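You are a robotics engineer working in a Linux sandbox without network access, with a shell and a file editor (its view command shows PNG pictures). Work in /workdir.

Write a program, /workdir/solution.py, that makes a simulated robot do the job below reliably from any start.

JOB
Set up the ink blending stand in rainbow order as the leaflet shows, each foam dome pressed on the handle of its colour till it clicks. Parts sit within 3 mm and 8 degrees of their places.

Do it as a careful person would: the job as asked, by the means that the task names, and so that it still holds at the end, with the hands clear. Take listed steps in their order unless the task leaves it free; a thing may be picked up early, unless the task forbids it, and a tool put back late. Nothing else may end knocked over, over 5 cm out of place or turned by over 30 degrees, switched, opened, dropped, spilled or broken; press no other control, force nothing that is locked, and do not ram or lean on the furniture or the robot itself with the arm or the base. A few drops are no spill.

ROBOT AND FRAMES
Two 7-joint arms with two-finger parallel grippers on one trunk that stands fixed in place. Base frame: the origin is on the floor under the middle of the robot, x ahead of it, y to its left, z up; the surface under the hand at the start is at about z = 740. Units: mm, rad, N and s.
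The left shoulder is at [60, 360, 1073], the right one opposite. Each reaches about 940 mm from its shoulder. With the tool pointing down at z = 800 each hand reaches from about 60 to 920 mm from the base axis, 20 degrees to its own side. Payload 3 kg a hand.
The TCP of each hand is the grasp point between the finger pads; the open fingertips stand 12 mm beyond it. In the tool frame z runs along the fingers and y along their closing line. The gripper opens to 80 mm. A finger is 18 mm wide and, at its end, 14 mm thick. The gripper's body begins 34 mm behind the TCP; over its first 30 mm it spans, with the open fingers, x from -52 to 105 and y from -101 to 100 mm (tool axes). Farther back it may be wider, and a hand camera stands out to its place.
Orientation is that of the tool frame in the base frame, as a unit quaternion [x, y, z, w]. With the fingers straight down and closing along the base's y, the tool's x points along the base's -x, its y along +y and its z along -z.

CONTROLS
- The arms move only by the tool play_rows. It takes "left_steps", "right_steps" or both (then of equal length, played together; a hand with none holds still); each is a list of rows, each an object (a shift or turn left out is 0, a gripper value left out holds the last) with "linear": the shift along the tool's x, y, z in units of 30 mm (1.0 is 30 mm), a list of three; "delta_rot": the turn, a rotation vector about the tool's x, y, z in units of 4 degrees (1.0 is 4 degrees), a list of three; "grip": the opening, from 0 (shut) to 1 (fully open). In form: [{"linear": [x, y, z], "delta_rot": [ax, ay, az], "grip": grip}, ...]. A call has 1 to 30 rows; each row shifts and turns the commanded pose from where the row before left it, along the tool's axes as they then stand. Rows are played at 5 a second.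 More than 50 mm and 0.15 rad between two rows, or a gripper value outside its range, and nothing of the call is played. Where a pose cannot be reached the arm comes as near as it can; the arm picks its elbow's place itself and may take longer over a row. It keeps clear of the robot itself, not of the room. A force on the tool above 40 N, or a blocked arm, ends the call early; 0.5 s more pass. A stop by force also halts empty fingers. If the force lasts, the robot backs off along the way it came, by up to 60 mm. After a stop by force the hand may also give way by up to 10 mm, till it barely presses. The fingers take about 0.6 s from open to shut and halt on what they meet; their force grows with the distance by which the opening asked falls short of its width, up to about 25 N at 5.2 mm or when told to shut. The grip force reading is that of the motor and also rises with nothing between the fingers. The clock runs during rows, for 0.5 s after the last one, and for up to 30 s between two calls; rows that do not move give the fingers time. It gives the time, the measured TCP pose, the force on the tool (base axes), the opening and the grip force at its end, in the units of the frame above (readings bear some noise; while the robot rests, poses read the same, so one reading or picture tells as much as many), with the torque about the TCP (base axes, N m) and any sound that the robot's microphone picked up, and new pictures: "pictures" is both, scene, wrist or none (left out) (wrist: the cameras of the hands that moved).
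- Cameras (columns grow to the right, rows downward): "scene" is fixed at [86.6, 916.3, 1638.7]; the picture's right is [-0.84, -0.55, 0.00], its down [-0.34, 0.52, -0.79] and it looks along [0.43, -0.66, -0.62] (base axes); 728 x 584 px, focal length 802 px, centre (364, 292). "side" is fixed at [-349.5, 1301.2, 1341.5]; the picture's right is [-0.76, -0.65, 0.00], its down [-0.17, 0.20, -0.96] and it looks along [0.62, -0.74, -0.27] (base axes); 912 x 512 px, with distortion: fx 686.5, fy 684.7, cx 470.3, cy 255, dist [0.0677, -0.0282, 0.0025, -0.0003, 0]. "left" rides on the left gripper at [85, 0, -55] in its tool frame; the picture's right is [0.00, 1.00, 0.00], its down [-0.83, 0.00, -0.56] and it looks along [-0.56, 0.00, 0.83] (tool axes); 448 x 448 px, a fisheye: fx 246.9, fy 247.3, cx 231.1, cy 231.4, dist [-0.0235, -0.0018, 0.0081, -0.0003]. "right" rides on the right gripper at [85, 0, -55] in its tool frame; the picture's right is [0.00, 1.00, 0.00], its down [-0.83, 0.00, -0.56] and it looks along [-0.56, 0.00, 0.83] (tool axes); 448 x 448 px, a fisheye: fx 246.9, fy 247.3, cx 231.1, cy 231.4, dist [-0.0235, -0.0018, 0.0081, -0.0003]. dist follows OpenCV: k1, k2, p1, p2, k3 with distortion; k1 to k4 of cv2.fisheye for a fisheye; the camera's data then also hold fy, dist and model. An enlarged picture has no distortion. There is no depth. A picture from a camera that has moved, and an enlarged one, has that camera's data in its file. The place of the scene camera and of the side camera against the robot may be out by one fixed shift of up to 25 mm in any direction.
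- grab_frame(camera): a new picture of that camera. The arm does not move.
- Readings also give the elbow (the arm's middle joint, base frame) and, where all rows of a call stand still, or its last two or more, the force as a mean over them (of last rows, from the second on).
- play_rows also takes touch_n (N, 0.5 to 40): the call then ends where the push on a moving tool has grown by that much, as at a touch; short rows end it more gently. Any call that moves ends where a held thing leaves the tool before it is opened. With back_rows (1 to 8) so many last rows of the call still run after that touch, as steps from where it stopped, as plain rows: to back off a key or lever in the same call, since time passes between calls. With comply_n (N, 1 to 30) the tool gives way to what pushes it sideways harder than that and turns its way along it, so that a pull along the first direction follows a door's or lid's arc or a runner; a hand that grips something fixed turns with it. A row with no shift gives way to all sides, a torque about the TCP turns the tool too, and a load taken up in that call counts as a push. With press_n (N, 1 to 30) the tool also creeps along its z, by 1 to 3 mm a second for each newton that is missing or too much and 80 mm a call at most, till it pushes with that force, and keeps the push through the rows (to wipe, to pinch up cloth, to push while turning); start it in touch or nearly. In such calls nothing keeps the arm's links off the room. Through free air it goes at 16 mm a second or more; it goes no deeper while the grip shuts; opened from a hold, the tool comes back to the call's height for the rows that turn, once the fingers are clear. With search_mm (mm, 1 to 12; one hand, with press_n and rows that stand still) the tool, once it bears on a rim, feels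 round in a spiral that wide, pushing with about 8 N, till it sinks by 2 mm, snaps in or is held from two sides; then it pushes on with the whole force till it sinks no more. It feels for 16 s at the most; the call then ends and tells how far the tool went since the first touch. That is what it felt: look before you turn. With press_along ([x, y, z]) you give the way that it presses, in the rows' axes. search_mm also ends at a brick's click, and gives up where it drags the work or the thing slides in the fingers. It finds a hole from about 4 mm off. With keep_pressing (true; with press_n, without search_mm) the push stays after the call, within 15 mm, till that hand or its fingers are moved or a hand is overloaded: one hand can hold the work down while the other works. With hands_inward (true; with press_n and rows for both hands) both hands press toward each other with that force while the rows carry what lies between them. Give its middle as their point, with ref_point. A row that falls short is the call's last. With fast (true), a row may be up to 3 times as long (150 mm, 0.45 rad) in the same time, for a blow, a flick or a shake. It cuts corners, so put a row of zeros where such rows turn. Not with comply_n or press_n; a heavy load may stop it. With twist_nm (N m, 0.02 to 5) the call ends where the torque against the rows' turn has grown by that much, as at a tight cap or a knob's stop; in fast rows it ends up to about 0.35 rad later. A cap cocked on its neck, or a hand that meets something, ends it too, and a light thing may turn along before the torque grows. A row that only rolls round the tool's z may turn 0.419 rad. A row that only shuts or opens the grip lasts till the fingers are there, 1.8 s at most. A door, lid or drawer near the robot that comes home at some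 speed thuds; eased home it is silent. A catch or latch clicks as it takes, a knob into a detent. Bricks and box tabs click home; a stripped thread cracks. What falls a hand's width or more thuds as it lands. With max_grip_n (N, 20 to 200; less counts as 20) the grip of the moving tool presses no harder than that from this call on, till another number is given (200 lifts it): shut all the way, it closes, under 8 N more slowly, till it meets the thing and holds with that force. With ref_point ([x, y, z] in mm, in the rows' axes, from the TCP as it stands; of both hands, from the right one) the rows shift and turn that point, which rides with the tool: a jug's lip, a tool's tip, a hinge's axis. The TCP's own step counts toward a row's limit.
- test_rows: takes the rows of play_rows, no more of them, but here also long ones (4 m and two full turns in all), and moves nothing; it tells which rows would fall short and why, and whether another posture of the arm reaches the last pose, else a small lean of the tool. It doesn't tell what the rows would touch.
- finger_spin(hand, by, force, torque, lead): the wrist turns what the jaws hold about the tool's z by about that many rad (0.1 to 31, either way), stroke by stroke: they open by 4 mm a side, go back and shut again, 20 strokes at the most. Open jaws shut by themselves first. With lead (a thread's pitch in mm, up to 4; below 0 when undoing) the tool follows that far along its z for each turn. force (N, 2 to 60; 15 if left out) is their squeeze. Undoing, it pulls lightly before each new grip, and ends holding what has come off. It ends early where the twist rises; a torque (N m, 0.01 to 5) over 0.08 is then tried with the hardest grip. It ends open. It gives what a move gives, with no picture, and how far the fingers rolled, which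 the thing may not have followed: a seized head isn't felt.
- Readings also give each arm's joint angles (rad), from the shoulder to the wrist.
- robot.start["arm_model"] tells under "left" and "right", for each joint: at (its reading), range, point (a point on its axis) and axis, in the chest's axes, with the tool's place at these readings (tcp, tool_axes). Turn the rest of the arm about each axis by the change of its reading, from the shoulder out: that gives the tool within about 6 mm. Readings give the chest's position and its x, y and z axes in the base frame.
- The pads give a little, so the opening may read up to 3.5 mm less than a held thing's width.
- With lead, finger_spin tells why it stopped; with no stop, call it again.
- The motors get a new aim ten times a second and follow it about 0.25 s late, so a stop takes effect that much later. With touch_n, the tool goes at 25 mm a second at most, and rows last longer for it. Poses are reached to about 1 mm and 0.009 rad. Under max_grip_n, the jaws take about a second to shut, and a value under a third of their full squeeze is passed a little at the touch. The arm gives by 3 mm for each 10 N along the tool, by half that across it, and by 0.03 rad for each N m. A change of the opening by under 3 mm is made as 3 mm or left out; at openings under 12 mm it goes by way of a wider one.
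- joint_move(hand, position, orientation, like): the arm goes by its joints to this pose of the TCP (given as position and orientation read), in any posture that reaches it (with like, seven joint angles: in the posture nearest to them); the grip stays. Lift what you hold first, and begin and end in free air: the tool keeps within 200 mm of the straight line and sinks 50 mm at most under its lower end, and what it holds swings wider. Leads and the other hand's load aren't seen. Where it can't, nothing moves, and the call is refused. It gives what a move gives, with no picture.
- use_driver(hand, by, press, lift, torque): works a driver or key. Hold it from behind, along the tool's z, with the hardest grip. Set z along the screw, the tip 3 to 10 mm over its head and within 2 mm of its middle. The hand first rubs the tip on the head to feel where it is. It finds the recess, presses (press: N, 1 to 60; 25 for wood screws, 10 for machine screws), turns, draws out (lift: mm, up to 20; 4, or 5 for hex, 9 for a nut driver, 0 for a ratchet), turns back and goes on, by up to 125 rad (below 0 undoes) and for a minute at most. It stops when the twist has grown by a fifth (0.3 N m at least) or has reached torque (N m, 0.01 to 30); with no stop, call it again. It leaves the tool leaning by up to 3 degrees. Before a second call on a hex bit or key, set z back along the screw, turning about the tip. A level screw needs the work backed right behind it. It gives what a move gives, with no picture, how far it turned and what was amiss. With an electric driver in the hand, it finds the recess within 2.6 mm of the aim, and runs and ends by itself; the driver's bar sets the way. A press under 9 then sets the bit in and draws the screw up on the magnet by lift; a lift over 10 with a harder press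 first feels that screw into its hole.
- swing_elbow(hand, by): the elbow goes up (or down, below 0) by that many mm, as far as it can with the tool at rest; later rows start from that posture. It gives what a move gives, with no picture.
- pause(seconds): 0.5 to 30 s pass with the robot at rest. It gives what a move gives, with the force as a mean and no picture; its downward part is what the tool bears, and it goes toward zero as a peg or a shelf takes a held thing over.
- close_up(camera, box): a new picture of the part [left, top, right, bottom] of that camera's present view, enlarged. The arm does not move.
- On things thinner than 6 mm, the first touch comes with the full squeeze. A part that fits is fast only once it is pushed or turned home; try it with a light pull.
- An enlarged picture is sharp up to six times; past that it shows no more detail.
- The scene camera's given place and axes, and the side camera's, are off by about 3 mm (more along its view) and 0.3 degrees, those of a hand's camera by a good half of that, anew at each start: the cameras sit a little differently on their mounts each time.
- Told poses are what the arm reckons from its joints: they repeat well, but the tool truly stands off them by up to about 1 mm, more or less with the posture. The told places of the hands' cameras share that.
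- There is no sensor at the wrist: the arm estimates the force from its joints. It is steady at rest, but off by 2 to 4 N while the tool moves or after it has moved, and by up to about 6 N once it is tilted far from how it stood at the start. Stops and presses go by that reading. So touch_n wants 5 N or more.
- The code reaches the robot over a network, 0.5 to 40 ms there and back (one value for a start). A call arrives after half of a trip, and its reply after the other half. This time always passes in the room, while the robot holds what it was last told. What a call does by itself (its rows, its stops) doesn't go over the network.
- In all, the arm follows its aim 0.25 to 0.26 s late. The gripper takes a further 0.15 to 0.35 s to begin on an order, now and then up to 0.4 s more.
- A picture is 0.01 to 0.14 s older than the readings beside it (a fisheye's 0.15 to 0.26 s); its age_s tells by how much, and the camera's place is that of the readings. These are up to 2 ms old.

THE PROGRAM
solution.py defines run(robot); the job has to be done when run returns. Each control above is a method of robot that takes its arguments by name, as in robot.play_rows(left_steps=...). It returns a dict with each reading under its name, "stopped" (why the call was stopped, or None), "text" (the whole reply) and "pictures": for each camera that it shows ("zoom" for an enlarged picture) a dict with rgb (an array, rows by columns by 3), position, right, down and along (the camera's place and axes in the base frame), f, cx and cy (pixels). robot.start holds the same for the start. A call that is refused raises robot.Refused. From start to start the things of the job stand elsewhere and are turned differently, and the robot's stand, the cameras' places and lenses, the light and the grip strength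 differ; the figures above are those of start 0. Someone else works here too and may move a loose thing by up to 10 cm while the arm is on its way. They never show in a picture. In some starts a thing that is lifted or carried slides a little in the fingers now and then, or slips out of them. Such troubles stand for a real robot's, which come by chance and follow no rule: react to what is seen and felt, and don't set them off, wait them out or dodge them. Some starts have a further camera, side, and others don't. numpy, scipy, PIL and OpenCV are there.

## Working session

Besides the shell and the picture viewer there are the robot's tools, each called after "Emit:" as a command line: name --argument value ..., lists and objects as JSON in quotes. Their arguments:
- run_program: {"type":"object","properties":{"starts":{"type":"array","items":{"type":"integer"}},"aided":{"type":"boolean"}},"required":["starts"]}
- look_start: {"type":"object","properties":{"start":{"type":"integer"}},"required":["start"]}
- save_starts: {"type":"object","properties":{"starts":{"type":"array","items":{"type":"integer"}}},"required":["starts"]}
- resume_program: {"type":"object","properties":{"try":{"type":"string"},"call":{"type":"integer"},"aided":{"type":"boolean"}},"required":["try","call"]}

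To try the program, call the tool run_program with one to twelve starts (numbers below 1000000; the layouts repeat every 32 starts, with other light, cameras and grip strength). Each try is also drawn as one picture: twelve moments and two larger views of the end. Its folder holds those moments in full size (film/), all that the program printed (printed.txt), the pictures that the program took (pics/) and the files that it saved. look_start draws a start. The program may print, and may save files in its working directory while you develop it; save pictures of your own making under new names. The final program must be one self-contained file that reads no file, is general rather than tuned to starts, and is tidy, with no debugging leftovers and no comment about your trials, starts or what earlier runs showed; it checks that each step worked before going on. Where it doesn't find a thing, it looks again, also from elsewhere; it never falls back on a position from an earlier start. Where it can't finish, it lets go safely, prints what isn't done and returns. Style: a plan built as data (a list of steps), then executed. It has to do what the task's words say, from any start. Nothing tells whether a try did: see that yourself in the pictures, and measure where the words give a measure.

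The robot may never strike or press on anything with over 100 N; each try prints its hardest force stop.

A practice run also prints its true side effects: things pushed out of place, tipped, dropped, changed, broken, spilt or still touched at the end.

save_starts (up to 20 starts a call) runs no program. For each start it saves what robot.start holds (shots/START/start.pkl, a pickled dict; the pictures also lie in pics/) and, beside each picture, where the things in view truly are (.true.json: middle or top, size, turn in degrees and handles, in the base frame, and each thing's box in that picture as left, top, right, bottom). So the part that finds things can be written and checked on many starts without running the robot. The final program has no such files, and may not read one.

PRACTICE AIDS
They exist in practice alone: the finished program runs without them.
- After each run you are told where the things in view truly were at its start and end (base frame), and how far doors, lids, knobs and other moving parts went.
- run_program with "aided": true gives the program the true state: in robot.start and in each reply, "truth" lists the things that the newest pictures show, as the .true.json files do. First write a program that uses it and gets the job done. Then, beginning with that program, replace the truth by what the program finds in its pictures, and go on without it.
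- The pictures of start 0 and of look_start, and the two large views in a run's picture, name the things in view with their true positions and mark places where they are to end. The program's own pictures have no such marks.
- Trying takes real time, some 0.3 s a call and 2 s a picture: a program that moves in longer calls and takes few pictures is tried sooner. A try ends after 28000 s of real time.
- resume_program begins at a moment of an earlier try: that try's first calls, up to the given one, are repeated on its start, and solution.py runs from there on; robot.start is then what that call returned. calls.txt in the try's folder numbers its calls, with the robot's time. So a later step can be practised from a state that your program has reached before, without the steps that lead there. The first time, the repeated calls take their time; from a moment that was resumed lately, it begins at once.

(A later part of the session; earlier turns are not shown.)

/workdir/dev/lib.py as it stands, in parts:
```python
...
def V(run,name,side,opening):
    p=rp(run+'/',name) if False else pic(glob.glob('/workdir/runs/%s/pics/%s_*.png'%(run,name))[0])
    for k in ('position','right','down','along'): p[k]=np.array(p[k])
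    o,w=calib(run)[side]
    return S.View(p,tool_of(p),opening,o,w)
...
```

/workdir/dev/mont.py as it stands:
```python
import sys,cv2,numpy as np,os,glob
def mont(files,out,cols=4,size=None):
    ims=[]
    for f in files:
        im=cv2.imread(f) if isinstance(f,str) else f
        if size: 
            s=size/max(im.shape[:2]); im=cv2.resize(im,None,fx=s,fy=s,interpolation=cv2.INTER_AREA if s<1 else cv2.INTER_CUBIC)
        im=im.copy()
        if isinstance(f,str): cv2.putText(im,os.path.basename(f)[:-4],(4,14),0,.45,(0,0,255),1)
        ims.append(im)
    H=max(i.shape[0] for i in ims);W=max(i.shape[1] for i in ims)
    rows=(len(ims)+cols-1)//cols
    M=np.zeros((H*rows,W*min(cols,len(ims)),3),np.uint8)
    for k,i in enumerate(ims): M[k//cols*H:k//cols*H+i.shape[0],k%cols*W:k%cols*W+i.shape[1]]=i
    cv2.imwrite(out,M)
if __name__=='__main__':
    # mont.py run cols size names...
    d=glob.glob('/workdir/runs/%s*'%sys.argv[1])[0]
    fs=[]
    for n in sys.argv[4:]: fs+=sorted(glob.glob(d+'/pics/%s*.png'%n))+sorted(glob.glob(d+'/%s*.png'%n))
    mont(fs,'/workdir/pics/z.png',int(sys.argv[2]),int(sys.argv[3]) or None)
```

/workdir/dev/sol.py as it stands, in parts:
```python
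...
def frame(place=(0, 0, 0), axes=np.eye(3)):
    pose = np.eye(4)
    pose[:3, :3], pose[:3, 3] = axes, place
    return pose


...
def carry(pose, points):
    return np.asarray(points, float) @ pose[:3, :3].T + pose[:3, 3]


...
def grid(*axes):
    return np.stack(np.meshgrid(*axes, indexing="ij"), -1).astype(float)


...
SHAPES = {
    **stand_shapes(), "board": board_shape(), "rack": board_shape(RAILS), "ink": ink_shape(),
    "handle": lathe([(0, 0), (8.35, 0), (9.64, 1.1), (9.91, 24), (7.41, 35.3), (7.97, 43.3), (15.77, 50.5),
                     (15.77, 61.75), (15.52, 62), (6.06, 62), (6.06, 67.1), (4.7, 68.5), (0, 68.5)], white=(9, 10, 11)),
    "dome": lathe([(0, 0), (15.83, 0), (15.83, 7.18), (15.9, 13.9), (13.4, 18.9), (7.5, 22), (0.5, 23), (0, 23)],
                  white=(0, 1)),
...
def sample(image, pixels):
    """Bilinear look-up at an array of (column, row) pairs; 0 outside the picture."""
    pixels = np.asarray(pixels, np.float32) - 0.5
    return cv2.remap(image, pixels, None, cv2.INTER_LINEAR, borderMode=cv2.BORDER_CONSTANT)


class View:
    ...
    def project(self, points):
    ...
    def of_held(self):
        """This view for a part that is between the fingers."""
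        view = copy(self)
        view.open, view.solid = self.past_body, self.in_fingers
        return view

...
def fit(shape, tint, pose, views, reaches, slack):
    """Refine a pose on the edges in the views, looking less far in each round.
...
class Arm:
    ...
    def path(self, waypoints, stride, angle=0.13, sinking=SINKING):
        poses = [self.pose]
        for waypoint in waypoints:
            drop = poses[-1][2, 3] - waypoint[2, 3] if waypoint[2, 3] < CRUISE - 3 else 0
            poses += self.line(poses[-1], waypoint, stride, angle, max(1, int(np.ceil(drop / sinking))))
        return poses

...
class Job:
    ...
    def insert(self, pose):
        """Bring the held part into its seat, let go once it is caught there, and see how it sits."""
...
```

View /workdir/pics/z.png

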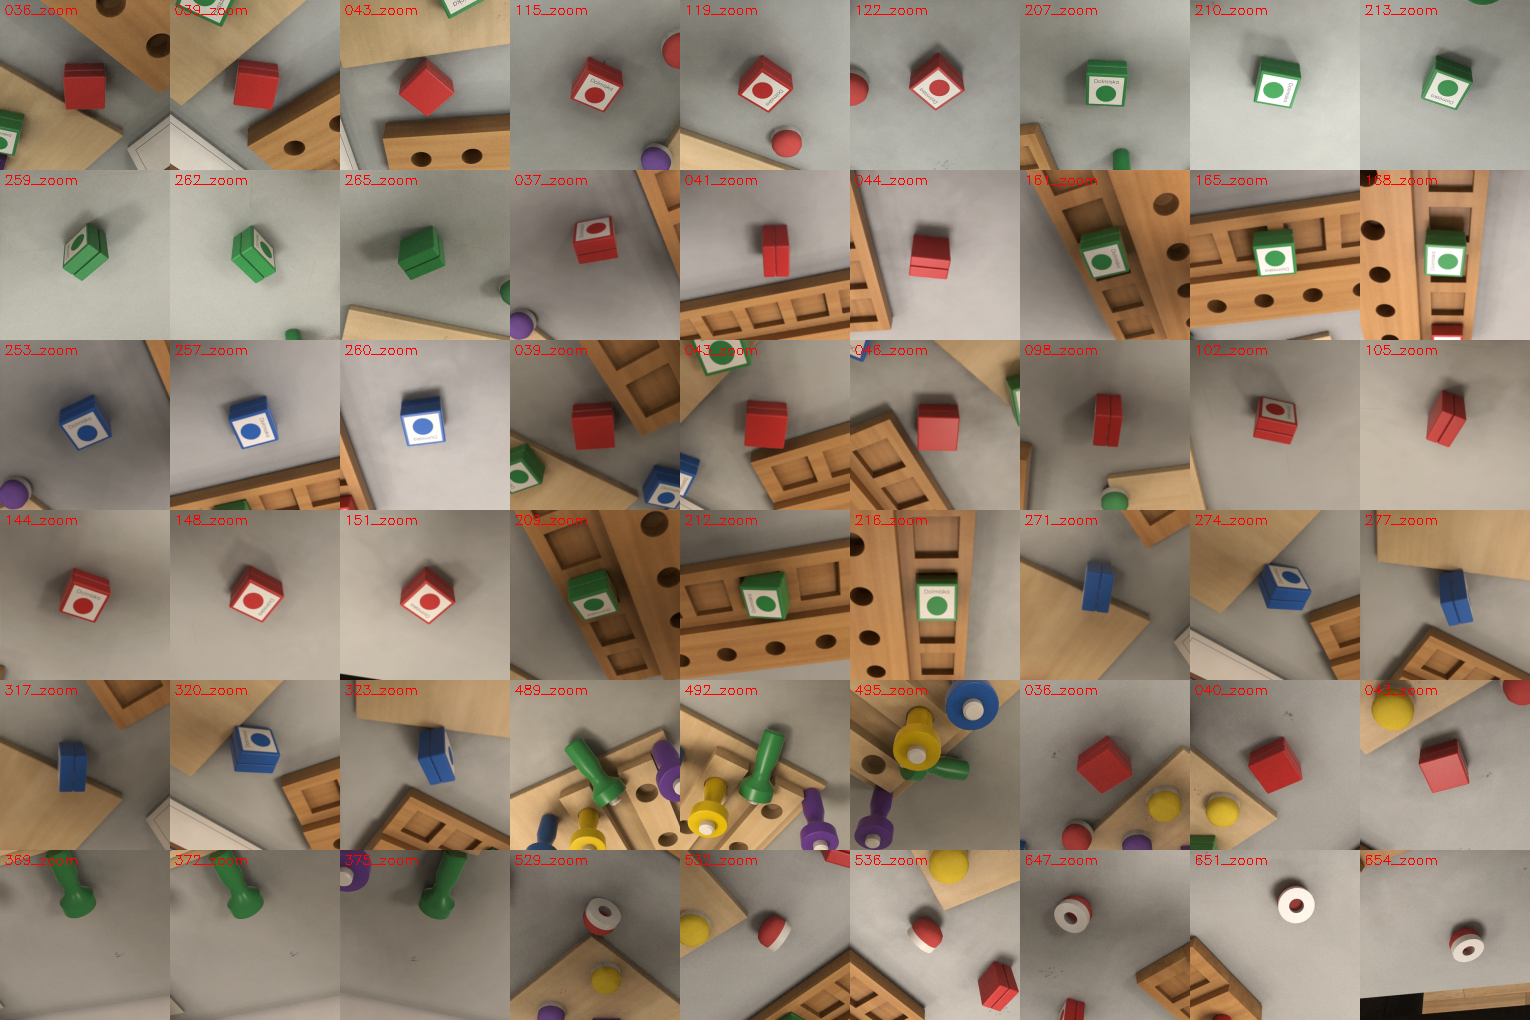

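```bash
cd /workdir && for r in 2 4 6; do ls runs/015_start$r/film | tr '\n' ' '; echo; done; python3 - <<'E'
import sys; sys.path.insert(0,'dev')
from mont import mont
import glob,os
fs=[]
for r in (2,4,6):
    L=sorted(glob.glob('runs/015_start%d/pics/*.png'%r),key=lambda f:int(os.path.basename(f).split('_')[0]))
    W=[f for f in L if 'zoom' not in f]
    print(r,[os.path.basename(f)[:-4] for f in L[-75:]][::1][:14] if r<6 else [os.path.basename(f)[:-4] for f in L[-16:]])
E
```

```text
00_0s.png 01_42s.png 02_69s.png 03_102s.png 04_133s.png 05_188s.png 06_240s.png 07_346s.png 08_432s.png 09_602s.png 10_705s.png 11_808s.png 
00_0s.png 01_44s.png 02_89s.png 03_127s.png 04_185s.png 05_263s.png 06_326s.png 07_464s.png 08_660s.png 09_821s.png 10_960s.png 11_1072s.png 
00_0s.png 01_43s.png 02_86s.png 03_128s.png 04_179s.png 05_251s.png 06_350s.png 07_489s.png 08_669s.png 09_786s.png 10_921s.png 11_1046s.png 
2 ['476_zoom', '481_zoom', '483_right', '487_right', '488_zoom', '491_zoom', '496_zoom', '499_right', '502_zoom', '511_zoom', '522_left', '523_zoom', '526_zoom', '530_zoom']
4 ['602_zoom', '607_zoom', '609_right', '612_zoom', '617_left', '618_zoom', '621_zoom', '629_zoom', '632_left', '635_zoom', '644_zoom', '654_right', '655_zoom', '659_zoom']
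6 ['692_zoom', '699_zoom', '704_zoom', '708_right', '711_zoom', '712_right', '714_right', '717_right', '718_zoom', '719_zoom', '722_right', '723_zoom', '724_zoom', '727_right', '728_zoom', '729_zoom']
```

```bash
cd /workdir && python3 - <<'E'
import sys; sys.path.insert(0,'dev')
from mont import mont
import glob,os
fs=['runs/015_start2/film/10_705s.png']
def L(r): return sorted(glob.glob('runs/015_start%d/pics/*.png'%r),key=lambda f:int(os.path.basename(f).split('_')[0]))
l=[f for f in L(2) if int(os.path.basename(f).split('_')[0])>530]; print([os.path.basename(f)[:-4] for f in l[:8]]); fs+=l[0:3]
l=[f for f in L(4) if int(os.path.basename(f).split('_')[0])>659]; print([os.path.basename(f)[:-4] for f in l[:8]]); fs+=l[1:3]
fs+=[f for f in L(6) if os.path.basename(f)[:3] in('708','711')]
mont(fs,'pics/z.png',4,380)
E
```

```text
['538_zoom', '544_zoom', '547_right', '549_right', '549_left', '550_right', '550_left', '551_left']
['667_zoom', '672_zoom', '674_right', '676_left', '676_right', '677_left', '677_right', '678_left']
```

View /workdir/pics/z.png

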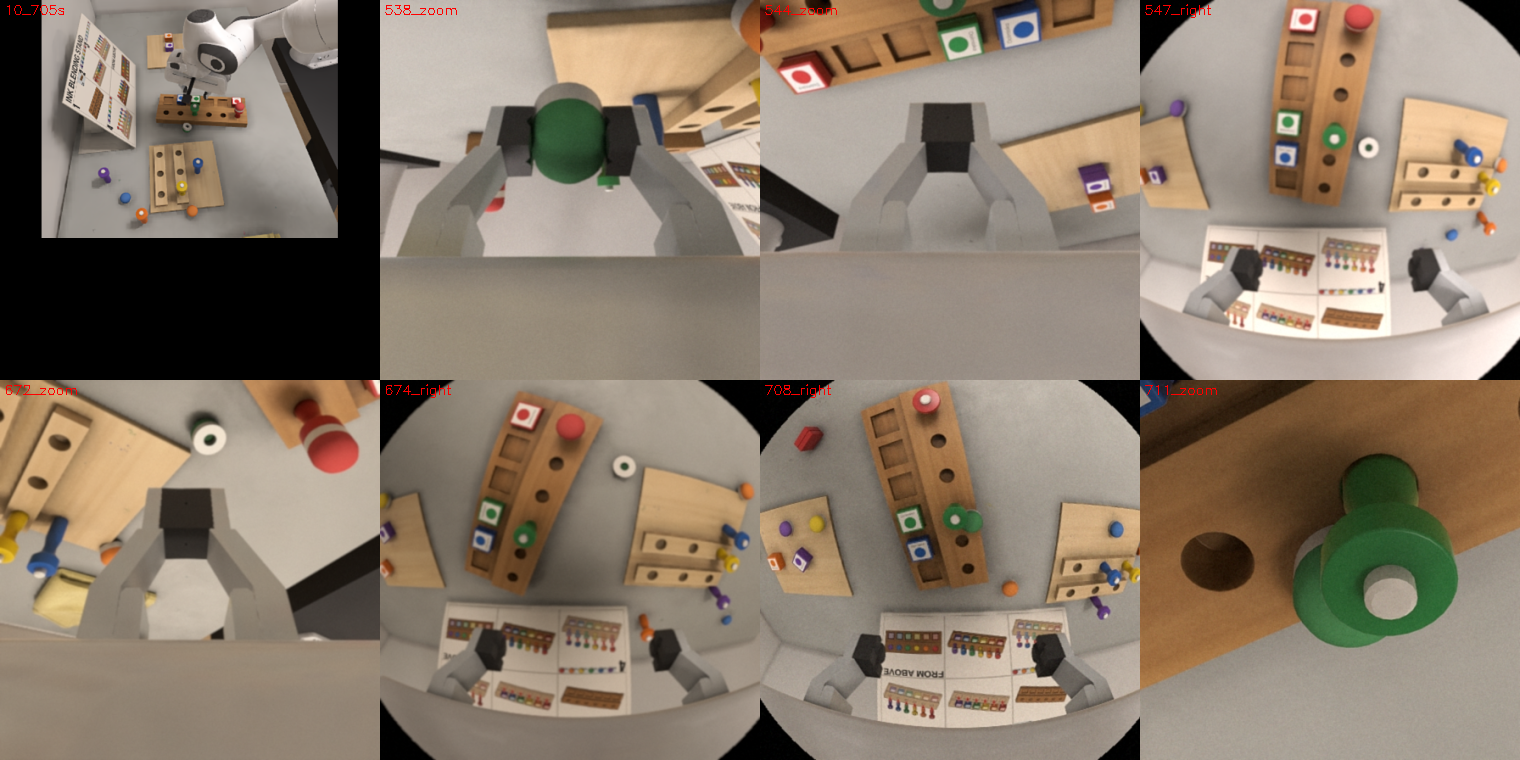

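```bash
cd /workdir && cat > dev/w4.py <<'E'
import sys; sys.path.insert(0,'/workdir/dev')
from lib import *
for run,n,s,col in (('014_start0','059','right','orange'),('014_start0','327','right','purple')):
    v=V(run,n,s,35.2).of_held()
    p,sup=S.fit(S.SHAPES['ink'],col,v.tool@S.frame((0,0,26),S.DOWN),[v],(6,4)+S.FINE,S.LOOSE)
    side=np.sign(S.carry(np.linalg.inv(p),v.eye)[0])
    zs=np.arange(8,18,.25); P=S.grid([side*18],np.arange(-10,11,1.),zs)[0]
    val=S.sample(v.rgb.mean(-1),v.project(S.carry(p,P))).mean(0); print(sup,zs[val.argmin()],(val/np.median(val)).round(2)[val.argmin()-4:val.argmin()+5])
E
python3 dev/w4.py; awk '/red ink  t 119/,/red ink  t 201/' runs/015_start4/printed.txt | tail -8 | cut -c1-170; ls runs/015_start4/pics | grep png | sort -n | awk -F_ '$1>112 && $1<143' | tr '\n' ' '; awk '/red ink  t 43/,/red ink  t 102/' runs/015_start2/printed.txt | grep "hold\|Setb"
```

```text
0.8397664994001388 12.0 [0.94 0.9  0.86 0.81 0.79 0.83 0.94 1.02 1.03]
0.8273757132061291 12.0 [0.93 0.89 0.83 0.77 0.72 0.8  0.91 1.03 1.02]
    grasp left c7.6 [447.0, -19.0, 759.0] tilt 52 roll -19 bend 71 o48
    seen red ink [451.9, -6.2, 755.0] tilt 82.1 sup 1.0 moved 0.7
    shut 36.1 24.3 at [0.7, -0.3, -0.0]
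    hold [5.7, -0.4, 12.9] [8.3, -0.5, 11.3] axis [-25.9, -0.0] was [5.9, -0.7, 13.5] sup 1.0 w 36.1
    place standings left c2.1 [447.0, -14.0, 756.0] tilt 26 roll -26 bend 10 o0
    hold [6.2, 0.3, 13.1] [7.9, 0.2, 12.0] axis [-26.8, -0.2] was [8.3, -0.5, 11.3] sup 1.0 w 36.0
    ! t 198.1 stopped in row 5 (left hand): the force on the tool changed by as much as was asked {} [-0.3, -1.2, -0.2]
red ink  t 201.2 real 331
113_left.png 114_zoom.png 117_zoom.png 126_zoom.png 129_zoom.png 139_right.png 140_zoom.png 141_right.png     hold [12.9, 0.2, 3.8] [12.1, 0.2, 4.3] axis [-57.2, 0.2] was [12.0, 0.1, 3.0] sup 0.98 w 36.0
    hold [8.6, 0.5, 22.8] [10.4, 0.5, 21.3] axis [-57.3, 0.6] was [12.1, 0.2, 4.3] sup 1.0 w 35.0
Setback: the red ink has slid in the fingers
    hold [8.4, 0.5, 21.6] [10.5, 0.5, 20.3] axis [-57.2, 0.9] was [10.4, 0.5, 21.3] sup 1.0 w 35.0
    hold [8.8, 0.0, 24.0] [9.7, 0.0, 23.4] axis [-57.3, 0.5] was [10.5, 0.5, 20.3] sup 1.0 w 34.6
```

```bash
cd /workdir && wc -l src/*.py && cat src/00_head.py src/10_shapes.py
```

```text
  114 src/00_head.py
  157 src/10_shapes.py
  309 src/20_vision.py
  290 src/30_world.py
  151 src/40_arm.py
  191 src/50_grasps.py
  525 src/60_job.py
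 1737 total
"""Set up the ink blending stand: inks into the pockets, handles into the holes, domes onto the handles.

Lengths are in mm, angles in rad, and a pose is a 4 x 4 matrix in the base frame.
"""
from copy import copy
from dataclasses import dataclass, field, replace
from functools import cached_property
from itertools import product

import cv2
import numpy as np
from scipy.spatial.transform import Rotation

TABLE = 740.0
RAINBOW = ("red", "orange", "yellow", "green", "blue", "purple")
X, Y, Z = np.eye(3)
DOWN = np.diag([-1.0, 1.0, -1.0])
DEG = np.pi / 180


class Setback(Exception):
    """An attempt did not work out; the step is to be tried again from what is seen then."""


class NoWay(Setback):
    """The hand cannot get at a part."""


# ---------------------------------------------------------------- geometry

def unit(v):
    return v / (np.linalg.norm(v, axis=-1, keepdims=True) + 1e-12)


def turn(vector):
    return Rotation.from_rotvec(vector).as_matrix()


def turn_between(first, second):
    """Rotation vector, in base axes, that takes one orientation to another."""
    return Rotation.from_matrix(second[:3, :3] @ first[:3, :3].T).as_rotvec()


def swing(a, b):
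    """Rotation vector of the least turn that takes direction a to direction b."""
    axis = np.cross(a, b)
    size = np.linalg.norm(axis)
    return (axis / size if size > 1e-9 else X) * np.arctan2(size, np.dot(a, b))


def wrap(angle):
    return (angle + np.pi) % (2 * np.pi) - np.pi


def frame(place=(0, 0, 0), axes=np.eye(3)):
    pose = np.eye(4)
    pose[:3, :3], pose[:3, 3] = axes, place
    return pose


def shifted(pose, by):
    return frame(pose[:3, 3] + by, pose[:3, :3])


def at_height(pose, z):
    return shifted(pose, Z * (z - pose[2, 3]))


def carry(pose, points):
    return np.asarray(points, float) @ pose[:3, :3].T + pose[:3, 3]


def tilt_of(pose):
    return np.arccos(np.clip(pose[2, 2], -1, 1))


def apart(first, second):
    return np.linalg.norm(first[:3, 3] - second[:3, 3])


def alike(first, second, distance, degrees):
    return apart(first, second) < distance and np.linalg.norm(turn_between(first, second)) < degrees * DEG


def pointed(pose, axis):
    """The pose swung about its origin till its z points along an axis."""
    return frame(pose[:3, 3], turn(swing(pose[:3, 2], axis)) @ pose[:3, :3])


def leant(pose, pivot, lean):
    """The pose turned about a point of its own by a rotation vector in its own axes."""
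    return pose @ frame(pivot, turn(lean)) @ frame(-pivot)


def around(count, offset=0.0):
    """Level directions, evenly spread."""
    return turn(np.outer((np.arange(count) + offset) * 2 * np.pi / count, Z)) @ X


def grid(*axes):
    return np.stack(np.meshgrid(*axes, indexing="ij"), -1).astype(float)


def box_skin(low, high, spacing):
    """Points on the surface of a box."""
    points = grid(*[np.linspace(a, b, int(np.ceil((b - a) / spacing)) + 1) for a, b in zip(low, high)])
    points = points.reshape(-1, 3)
    return points[(np.isclose(points, low) | np.isclose(points, high)).any(1)]


def box_depth(points, low, high):
    """How deep points lie in a box; below 0 outside."""
    return np.minimum(points - low, high - points).min(-1)


# ---------------------------------------------------------------- shapes

class Shape:
    """A body, described by the edges that a camera can see of it.

    An edge sample lies between two faces. It is seen where the body's outline runs through it or,
    if it is `lasting`, whenever one of its faces is well turned to the camera. At a `coloured` edge the
    body's colour ends in the direction `outward`; the other edges show by contrast alone.
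    """
    RAY_STEPS = np.geomspace(0.8, 70, 18)[:, None]

    def __init__(self, depth, lumps):
        self.depth = depth
        self.lumps = lumps
        self.skin = np.concatenate(lumps)
        self.middle = (self.skin.min(0) + self.skin.max(0)) / 2
        self.samples = np.zeros((0, 17))

    def add(self, points, along, faces, outward=None, coloured=True):
        lasting = outward is not None
        columns = [points, along, *faces, outward if lasting else np.add(*faces), [lasting, coloured]]
        block = np.hstack([np.broadcast_to(c, (len(points), np.shape(c)[-1])) for c in columns])
        self.samples = np.vstack([self.samples, block])

    def add_line(self, start, end, faces, spacing=3.0, **kind):
        count = max(1, round(np.linalg.norm(np.subtract(end, start)) / spacing))
        share = (np.arange(count)[:, None] + 0.5) / count
        self.add(start + share * np.subtract(end, start), np.subtract(end, start), faces, **kind)

    def add_circle(self, centre, radius, faces, outward=None, coloured=True):
        """Faces and outward direction are given as (radial, axial) pairs."""
        radial = around(max(20, round(2.6 * radius)))
        faces = [radial * r + Z * z for r, z in faces]
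        outward = None if outward is None else radial * outward[0] + Z * outward[1]
        self.add(centre + radial * radius, np.cross(Z, radial), faces, outward, coloured)

    def edges(self, pose, eye):
        """Points of the edges seen from `eye`, their normals across the line of sight, and their kind."""
        local_eye = carry(np.linalg.inv(pose), eye)
        sight = unit(local_eye - self.samples[:, :3])
        first, second = ((self.samples[:, k:k + 3] * sight).sum(1) for k in (6, 9))
        rows = self.samples[np.where(self.samples[:, 15] > 0, np.maximum(first, second) > 0.3, first * second < 0)]
        points, along, lasting, coloured = rows[:, :3], rows[:, 3:6], rows[:, 15] > 0, rows[:, 16] > 0
        ray = unit(points - local_eye)
        across = unit(np.cross(along, ray))
        side = np.sign((across * rows[:, 12:15]).sum(1))[:, None]
        march = ray[:, None] * self.RAY_STEPS
        hidden = (self.depth(points[:, None] - march) > 0.3).any(1)
        backed = (self.depth((points + across * side)[:, None] + march) > 0).any(1)
        seen = ~hidden & ~(backed & coloured & ~lasting)
        points = carry(pose, points[seen])
        normals = unit(np.cross(along[seen] @ pose[:3, :3].T, points - eye)) * side[seen]
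        return points, normals, coloured[seen]


def lathe(profile, white):
    """A turned body from its (radius, height) profile; `white` lists the stretches without colour."""
    profile = np.array(profile, float)
    runs = unit(np.diff(profile, axis=0))
    normals = runs[:, ::-1] * [1, -1]
    heights = profile[1:-1, 1] + 1e-4 * np.arange(len(profile) - 2)

    def depth(points):
        z = points[..., 2]
        wall = np.interp(z, heights, profile[1:-1, 0]) - np.hypot(points[..., 0], points[..., 1])
        return np.minimum(wall, np.minimum(z, profile[-1, 1] - z))

    lumps = [np.concatenate([around(32) * r + Z * z for r, z in np.linspace(a, b, 4)])
             for a, b in zip(profile, profile[1:])]
    shape = Shape(depth, lumps)
    for k, (start, end) in enumerate(zip(profile, profile[1:])):
        coloured = k not in white
        count = round(np.linalg.norm(end - start) / 2.5) if abs(normals[k, 1]) < 0.99 else 0
        faces = [around(48, half) * normals[k, 0] + Z * normals[k, 1] for half in (-0.5, 0.5)]
        for share in (np.arange(count) + 0.5) / max(count, 1):
            r, z = start + share * (end - start)
            shape.add(around(48) * r + Z * z, around(48) * runs[k, 0] + Z * runs[k, 1], faces, coloured=coloured)
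        if k and coloured == (k - 1 not in white):
            shape.add_circle(Z * start[1], start[0], normals[k - 1:k + 1], coloured=coloured)
        elif k:
            outward = (runs[k - 1] + runs[k]) * (-1 if coloured else 1)
            shape.add_circle(Z * start[1], start[0], normals[k - 1:k + 1], outward)
    return shape


def quarter_turns():
    return [turn(Z * k * np.pi / 2) for k in range(4)]


def ink_shape():
    half, height, bevel, label = 18.0, 24.15, 2.0, 15.0
    low, high = np.array([-half, -half, 0]), np.array([half, half, height])
    shape = Shape(lambda points: box_depth(points, low, high) - 0.3, [box_skin(low, high, 4)])
    inner = half - bevel
    for quarter in quarter_turns():
        out, side = quarter[:, 0], quarter[:, 1]
        bottom, top = out * inner + Z * bevel, out * inner + Z * (height - bevel)
        for start, end, a, b in ((bottom - side * inner, bottom + side * inner, out, -Z),
                                 (top - side * inner, top + side * inner, out, Z),
                                 (bottom + side * inner, top + side * inner, out, side)):
            fan = [a * np.cos(t) + b * np.sin(t) for t in np.linspace(0, np.pi / 2, 4)]
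            for faces in zip(fan, fan[1:]):
                bulge = unit(np.add(*faces)) * bevel
                shape.add_line(start + bulge, end + bulge, faces)
        corner = out * label + Z * height
        shape.add_line(corner - side * label, corner + side * label, (Z, Z), outward=-out)
    return shape


def stand_shapes():
    """The stand by its outline, and by the marks on its top: edges, holes and pockets."""
    length, width, step, low, high = 164.75, 64.85, -1.85, 17.9, 28.0
    blocks = [np.array([[-length, -width, 0], [length, width, low]]),
              np.array([[-length, step, 0], [length, width, high]])]
    outline, marks = (Shape(lambda points: np.maximum(*[box_depth(points, *block) for block in blocks]),
                            [box_skin(*block, 8) for block in blocks]) for _ in range(2))
    section = np.array([[0, -width, 0], [0, width, 0], [0, width, high], [0, step, high],
                        [0, step, low], [0, -width, low]])
    for before, corner, after in zip(np.roll(section, 1, 0), section, np.roll(section, -1, 0)):
        face_before, face = unit(np.cross(corner - before, X)), unit(np.cross(after - corner, X))
        lines = [(corner - X * length, corner + X * length, (face_before, face))]
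        lines += [(corner + end * length, after + end * length, (face, end)) for end in (X, -X)]
        for start, end, faces in lines:
            outline.add_line(start, end, faces, 6)
            if min(start[2], end[2]) > 0 and max(f[2] for f in faces) > 0.5:
                marks.add_line(start, end, faces, 6, outward=np.add(*faces), coloured=False)
    for x in COLUMNS:
        marks.add_circle(np.array([x, ROW, high]), 10.52, [(0, 1), (0, 1)], (1, 0), coloured=False)
        for quarter in quarter_turns():
            middle, side = quarter[:, 0] * 18.8 + [x, -ROW, low], quarter[:, 1] * 16.8
            marks.add_line(middle - side, middle + side, (Z, Z), 4, outward=quarter[:, 0], coloured=False)
    return {"stand": outline, "marks": marks}


def board_shape(rails=()):
    half, rail = np.array([109.5, 112, 0]), np.array([17, 100, 0])
    blocks = [np.array([-half, half + Z * 9])] + [X * x + np.array([-rail, rail + Z * 24.5]) for x in rails]
    shape = Shape(lambda points: np.max([box_depth(points, *block) for block in blocks], 0),
                  [box_skin(*block, 8) for block in blocks])
    for quarter, (z, face) in product(quarter_turns(), ((0, -Z), (9, Z))):
        out, side = quarter[:, 0], quarter[:, 1]
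        shape.add_line((out - side) * half + Z * z, (out + side) * half + Z * z, (out, face), 6)
    for x, y in product(rails, (-68, 0, 68)):
        shape.add_circle(np.array([x, y, 24.5]), 10.5, [(0, 1), (0, 1)], (1, 0), coloured=False)
    return shape


RAILS = (10.5, 73.5)
COLUMNS, ROW = np.arange(-130, 131, 52), 34     # x of the stand's six places; y of its holes, and -y of its pockets
SHAPES = {
    **stand_shapes(), "board": board_shape(), "rack": board_shape(RAILS), "ink": ink_shape(),
    "handle": lathe([(0, 0), (8.35, 0), (9.64, 1.1), (9.91, 24), (7.41, 35.3), (7.97, 43.3), (15.77, 50.5),
                     (15.77, 61.75), (15.52, 62), (6.06, 62), (6.06, 67.1), (4.7, 68.5), (0, 68.5)], white=(9, 10, 11)),
    "dome": lathe([(0, 0), (15.83, 0), (15.83, 7.18), (15.9, 13.9), (13.4, 18.9), (7.5, 22), (0.5, 23), (0, 23)],
                  white=(0, 1)),
}
```

```bash
cd /workdir && cat src/20_vision.py
```

```text
# ---------------------------------------------------------------- pictures

# Hue range in degrees, saturation range and least brightness, with the table's top taken as white.
TINTS = {
    "red": (-15, 13, 0.38, 2, 0.1), "orange": (13, 33, 0.62, 2, 0.45), "yellow": (40, 62, 0.54, 2, 0.3),
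    "green": (85, 170, 0.28, 2, 0.1), "blue": (195, 240, 0.32, 2, 0.1), "purple": (245, 305, 0.27, 2, 0.1),
    "stand": (18, 40, 0.42, 0.72, 0.15), "board": (20, 44, 0.20, 0.43, 0.45),
}
FISHEYE_RADIUS = 238
HAND_BODY = [box_skin((-21, y, -75), (22, y + 26, -33), 13) for y in range(-104, 104, 26)]
FINGER = [box_skin((-9, 0, -6), (9, 14, 12), 9),
          np.vstack([box_skin((-9, 7, -7), (9, 15, -5), 9), box_skin((-11, 11, -34), (11, 26, -22), 8)])]


def finger_lumps(opening):
    return [(lump + Y * opening / 2) * [1, side, 1] for lump in FINGER for side in (1, -1)]


def sample(image, pixels):
    """Bilinear look-up at an array of (column, row) pairs; 0 outside the picture."""
    pixels = np.asarray(pixels, np.float32) - 0.5
    return cv2.remap(image, pixels, None, cv2.INTER_LINEAR, borderMode=cv2.BORDER_CONSTANT)


class View:
    """One picture of a hand's camera, white-balanced, with what is needed to project into it."""

    def __init__(self, picture, tool, opening, offset, white):
        self.picture, self.tool, self.opening = picture, tool, opening
        self.axes = np.array([picture["right"], picture["down"], picture["along"]])
        self.eye = picture["position"] + tool[:3, :3] @ offset
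        self.rgb = (picture["rgb"] / white).astype(np.float32)
        self.hsv = cv2.cvtColor(self.rgb, cv2.COLOR_RGB2HSV)
        self.fisheye = picture.get("model") == "fisheye"
        self.centre = np.array([picture["cx"], picture["cy"]])
        self.focal = np.array([picture["f"], picture.get("fy", picture["f"])])
        self.masks, self.solid = {}, None
        rows, columns = np.indices(self.rgb.shape[:2])
        lens = np.hypot(columns - self.centre[0], rows - self.centre[1]) < FISHEYE_RADIUS
        self.open = (lens | (not self.fisheye)).astype(np.float32)
        self.past_body = self.open = self.clear_of(carry(tool, lump) for lump in HAND_BODY)
        self.open = self.clear_of(carry(tool, lump) for lump in finger_lumps(opening))

    def project(self, points):
        x, y, z = np.moveaxis((points - self.eye) @ self.axes.T, -1, 0)
        if self.fisheye:
            radius = np.hypot(x, y) + 1e-9
            angle = np.minimum(np.arctan2(radius, z), 1.6)
            scale = angle * np.polyval([*self.picture["dist"][::-1], 1], angle * angle) / radius
        else:
            scale = 1 / np.maximum(z, 5)
        return np.stack([x * scale, y * scale], -1) * self.focal + self.centre

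    def ray(self, pixel):
        flat = (pixel - self.centre) / self.focal
        if self.fisheye:
            flat = cv2.fisheye.undistortPoints(flat.reshape(1, 1, 2), np.eye(3), np.array(self.picture["dist"]))
        return unit(np.append(flat, 1) @ self.axes)

    def clear_of(self, lumps):
        """Mask of the pixels that neither the hand nor these convex lumps cover."""
        clear = self.open.copy()
        for lump in lumps:
            outline = cv2.convexHull(np.clip(self.project(lump), -2e4, 2e4).astype(np.int32))
            cv2.fillConvexPoly(clear, outline, 0)
        return clear

    def hiding(self, cover, solid=None):
        """This view without what some lumps cover, and without the points that `solid` tells to be buried."""
        view = copy(self)
        view.open, view.solid = self.clear_of(cover), solid
        return view

    def of_held(self):
        """This view for a part that is between the fingers."""
        view = copy(self)
        view.open, view.solid = self.past_body, self.in_fingers
        return view

    def in_fingers(self, points):
        """Which points lie in the fingers or in the shade right beside their pads."""
        x, y, z = np.moveaxis(carry(np.linalg.inv(self.tool), points), -1, 0)
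        return (np.abs(x) < 10.5) & (np.abs(y) > self.opening / 2 - 2) & (z < 13.5)

    def sees(self, point):
        return sample(self.open, self.project(point)[None, None])[0, 0] > 0.9

    def shows(self, tint, point):
        """Whether the tint is within a few mm of where a point appears."""
        pixels = self.project(point + grid(*[np.arange(-6, 7, 3)] * 3).reshape(1, -1, 3))
        return sample(self.mask(tint), pixels).mean() > 0.08

    def mask(self, tint):
        """How much each pixel, from 0 to 1, has this tint."""
        if tint not in self.masks:
            first, last, pale, deep, dark = TINTS[tint]
            hue, saturation, value = cv2.split(self.hsv)
            off_hue = np.abs((hue - (first + last) / 2 + 180) % 360 - 180) - (last - first) / 2
            margin = np.minimum.reduce([-off_hue / 5, (saturation - pale) / 0.12,
                                        (deep - saturation) / 0.12, (value - dark) / 0.1])
            self.masks[tint] = np.clip(margin + 0.5, 0, 1)
        return self.masks[tint]


# ---------------------------------------------------------------- fitting shapes to pictures

LOOSE = np.array([8, 8, 8, 0.3, 0.3, 0.3])
FLAT = np.array([8, 8, 2, 0.004, 0.004, 0.2])
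ON_TABLE = np.array([8, 8, 0.01, 1e-4, 1e-4, 0.2])
FINE = (3, 2, 2, 1.2, 1.2, 0.8)


def contrast_of(first, second):
    return np.linalg.norm(first - second, axis=-1) / (np.linalg.norm(first + second, axis=-1) / 2 + 0.3)


def measure_edges(shape, tint, pose, view, reach):
    """Look across each edge for where it is in the picture.

    Returns points, normals, offsets along the normals, strengths (0 to 1), kinds and mm per pixel.
    """
    points, normals, coloured = shape.edges(pose, view.eye)
    pixel = np.linalg.norm(pose[:3, 3] - view.eye) / view.focal[0]
    if len(points):
        pixel = np.median(np.linalg.norm(points - view.eye, axis=1)) / view.focal[0]
        rim = view.project(points[:, None] + normals[:, None] * (np.array([[-2.5], [0], [2.5]]) * pixel))
        keep = (sample(view.open, rim).min(1) > 0.9) & (coloured | (reach <= max(2.5, 2.5 * pixel)))
        if view.solid:
            sight = points[:, None] + unit(view.eye - points)[:, None] * np.arange(0, 40, 4)[:, None]
            keep &= ~view.solid(sight).any(1)
        points, normals, coloured = points[keep], normals[keep], coloured[keep]
    if not len(points):
        return points, normals, np.zeros(0), np.zeros(0), coloured, pixel
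    step = max(0.8 * pixel, reach / 12)
    span = int(np.ceil(reach / step))
    offsets = np.arange(-span - 3, span + 4) * step
    pixels = view.project(points[:, None] + normals[:, None] * offsets[:, None])
    rgb, mask, free = sample(view.rgb, pixels), sample(view.mask(tint), pixels), sample(view.open, pixels) > 0.9

    def drop(values):
        return (values[:, 1:-5] + values[:, 2:-4] - values[:, 4:-2] - values[:, 5:-1]) / 2

    contrast = np.linalg.norm(drop(rgb), axis=-1) / (np.linalg.norm(rgb[:, 3:-3], axis=-1) + 0.3)
    strength = np.where(coloured[:, None], drop(mask), contrast / (contrast + 0.12))
    strength = np.maximum(strength, 0) * (free[:, 1:-5] & free[:, 5:-1])
    best = np.argmax(strength * (contrast + 0.1) * np.exp(-0.5 * (offsets[3:-3] / reach) ** 2), 1)
    index = np.arange(len(points))
    near = rgb[index[:, None], best[:, None] + np.arange(7)]
    inner, outer = near[:, :2].mean(1, keepdims=True), near[:, -2:].mean(1, keepdims=True)
    share = ((near[:, 1:-1] - outer) * (inner - outer)).sum(-1) / (((inner - outer) ** 2).sum(-1) + 1e-6)
    found = offsets[best + 3] + (np.clip(share, 0, 1).sum(1) - 2.5) * step
    return points, normals, found, strength[index, best], coloured, pixel


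def fit(shape, tint, pose, views, reaches, slack):
    """Refine a pose on the edges in the views, looking less far in each round.

    `slack` tells how far (three shifts, three turns) the pose may be off. Returns the pose and its support:
    the share of the edges (of the coloured ones, if it has any) that are where it puts them.
    """
    stiffness = np.diag(1 / np.square(slack))
    moved, support = np.zeros(6), 0.0
    for reach in reaches:
        middle = carry(pose, shape.middle)
        rows = []
        for view in views:
            points, normals, found, strength, coloured, pixel = measure_edges(shape, tint, pose, view, reach)
            rows.append(np.column_stack([normals, np.cross(points - middle, normals), found, strength, coloured,
                                         np.full(len(found), pixel)]))
        rows = np.vstack(rows)
        if len(rows) < 12:
            return pose, 0.0
        slopes, (found, strength, coloured, pixel) = rows[:, :6], rows[:, 6:].T
        trust = strength ** 2 / (pixel ** 2 + 0.2 ** 2)
        change = np.zeros(6)
        for width in (1.0, 0.5, 0.25, 0.2):
            scale = np.maximum(reach * width, 0.7 * pixel)
            weighted = slopes.T * (trust / (1 + ((found - slopes @ change) / scale) ** 2) ** 2)
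            change = np.linalg.solve(weighted @ slopes + stiffness, weighted @ found - stiffness @ moved)
        moved += change
        pose = frame(middle + change[:3], turn(change[3:])) @ frame(-middle) @ pose
        hit = np.abs(found - slopes @ change) < np.maximum(1.2 * pixel, 0.7)
        counted = coloured if coloured.any() else np.ones(len(rows))
        support = (np.minimum(strength * 2, 1) * hit * counted).sum() / max(counted.sum(), 12 if coloured.any() else 50)
    return pose, support


def best_fit(shape, tint, starts, view, reaches, likely):
    """Of the fits from several starts the one whose edges agree most closely; `likely` is an axis that is favoured."""
    def merit(result):
        _, _, found, strength, coloured, _ = measure_edges(shape, tint, result[0], view, 0.8)
        hits = np.minimum(strength * 2, 1) * np.exp(-(found / 0.35) ** 2)
        return (hits[coloured].sum() / max(coloured.sum(), 12) + (hits[~coloured] - 0.3).sum() / 40
                + 0.08 * (unit(result[0][:3, 2]) @ likely > np.cos(7 * DEG)))

    return max((fit(shape, tint, start, [view], reaches, LOOSE) for start in starts), key=merit)


def search(shape, tint, poses, extent, views):
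    """Each pose slid, by up to `extent` along the three axes, to where its outline fits best; the best first."""
    shifts = grid(*[np.arange(-most, most + 1, 3.5) for most in extent]).reshape(-1, 3)
    found = []
    for pose in poses:
        middle = carry(pose, shape.middle)
        gain, count = np.zeros(len(shifts)), 10.0
        for view in views:
            points, normals, coloured = shape.edges(pose, view.eye)
            points, normals = points[coloured][::2], normals[coloured][::2]
            if len(points):
                slide = (view.project(middle + shifts) - view.project(middle))[:, None]
                inner, outer = (view.project(points + normals * gap) + slide for gap in (-2.2, 2.2))
                free = sample(view.open, outer)
                gain += ((sample(view.mask(tint), inner) - sample(view.mask(tint), outer)) * free).sum(1)
                count += free.sum(1)
        found.append(((gain / count).max(), shifted(pose, shifts[np.argmax(gain / count)])))
    return [pose for _, pose in sorted(found, key=lambda pair: -pair[0])]


def fit_any_way_up(shape, tint, turns, centre, views):
    """Pose and support of a shape that lies near `centre`, turned about like one of `turns`."""
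    def merit(result):
        edges = [measure_edges(shape, tint, result[0], view, 1.2)[2:5] for view in views]
        return sum((np.minimum(strength * 2, 1) * (np.abs(found) < 0.7) - 0.6)[coloured].sum()
                   for found, strength, coloured in edges)

    starts = search(shape, tint, [frame(centre - axes @ shape.middle, axes) for axes in turns], (7, 7, 7), views)[:8]
    starts += [leant(start, shape.middle, X * np.pi) for start in starts]
    return max((fit(shape, tint, start, views, (6, 5, 4) + FINE, LOOSE) for start in starts), key=merit)


def along_sight(pose, eye, point, normal, level):
    """The pose slid along the line of sight, which a picture tells least well, till one of its points
    is near the plane in which it is expected."""
    point = carry(pose, point)
    sight = unit(point - eye)
    slide = (level - point @ normal) / (sight @ normal)
    return shifted(pose, sight * slide * 0.7) if abs(slide) < 6 else pose


def slide_onto_marks(shape, pose, views, radius):
    """The pose slid sideways to where the edges of a shape without colour show the most contrast."""
    steps = np.arange(-radius, radius + 0.1, 1.0)
    shifts = grid(steps, steps, [0]).reshape(-1, 1, 3)
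    gain, count = np.zeros(len(shifts)), 20.0
    for view in views:
        points, normals, _ = shape.edges(pose, view.eye)
        gaps = normals * np.maximum(1.2 * np.linalg.norm(points - view.eye, axis=1) / view.focal[0], 0.8)[:, None]
        inner, outer = (view.project(points + shifts + gap) for gap in (-gaps, gaps))
        contrast = contrast_of(sample(view.rgb, inner), sample(view.rgb, outer))
        free = np.minimum(sample(view.open, inner), sample(view.open, outer)) > 0.9
        gain += (free * contrast / (contrast + 0.12)).sum(1)
        count += free.sum(1)
    return shifted(pose, shifts[np.argmax(gain / count), 0])


def mosaic(views, layers, places):
    """Mean of picture layers over the views at a grid of places; near views count most."""
    total, weights = 0.0, 1e-3
    for view in views:
        pixels = view.project(places)
        weight = sample(view.open, pixels) / (1 + (np.linalg.norm(places - view.eye, axis=-1) / 450) ** 6)
        total = total + np.array([sample(layer, pixels) for layer in layers(view)]) * weight
        weights = weights + weight
    return total / weights, weights


def best_rectangle(evidence, places, size, rim, yaws):
    """Pose on the table of the rectangle that has the most evidence inside and the least in its rim."""
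    cell = places[1, 0, 0] - places[0, 0, 0]
    steps = np.arange(-round(max(size) * 0.8 / cell), round(max(size) * 0.8 / cell) + 1) * cell
    best = (-np.inf, None)
    for yaw in yaws:
        local = np.abs(grid(steps, steps, [0])[:, :, 0] @ turn(Z * yaw))[..., :2] - np.divide(size, 2)
        inside, wider = (np.clip(0.5 - (local - margin).max(-1) / cell, 0, 1) for margin in (0, rim))
        kernel = inside / inside.sum() - (wider - inside) / (wider - inside).sum()
        score = cv2.filter2D(evidence.astype(np.float32), -1, kernel, borderType=cv2.BORDER_CONSTANT)
        if score.max() > best[0]:
            x, y, _ = places.reshape(-1, 3)[score.argmax()]
            best = (score.max(), frame((x, y, TABLE), turn(Z * yaw)))
    return best


def table_white(pictures):
    """The colour of the bare table, which fills most of the upper part of a hand's picture."""
    pixels = np.concatenate([p["rgb"][15:130, 110:350].reshape(-1, 3) for p in pictures]).astype(float) + 1
    blueness = pixels[:, 2] / pixels[:, 0]
    return np.median(pixels[blueness > np.median(blueness) - 0.08], 0)


def camera_offset(views):
    """How far the camera sits off its told place, in tool axes, judged by the two open finger pads."""
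    view = views[0]
    brightest = np.max([cv2.GaussianBlur(v.rgb.mean(-1), (0, 0), 0.7) for v in views], 0)
    across, pads = np.zeros((3, 3)), np.zeros(3)
    for side in (1, -1):
        pad = np.array([2.1, side * (view.opening / 2 + 4), 1.2])
        corner = view.project(carry(view.tool, pad)).astype(int) - 42
        patch = brightest[corner[1]:corner[1] + 84, corner[0]:corner[0] + 84]
        dark = np.clip((1.9 - patch / np.median(patch[36:48, 36:48])) / 0.5 + 0.5, 0, 1)
        labels = cv2.connectedComponents((dark > 0).astype(np.uint8))[1]
        dark = dark * (labels == np.bincount(labels[36:48, 36:48].ravel()).argmax())
        pixel = corner + 0.5 + (np.indices(dark.shape)[::-1] * dark).sum((1, 2)) / dark.sum()
        ray = view.ray(pixel) @ view.tool[:3, :3]
        across += np.eye(3) - np.outer(ray, ray)
        pads += (np.eye(3) - np.outer(ray, ray)) @ pad
    offset = np.linalg.solve(across, pads) - carry(np.linalg.inv(view.tool), view.eye)
    return offset if np.linalg.norm(offset) < 8 else np.zeros(3)
```

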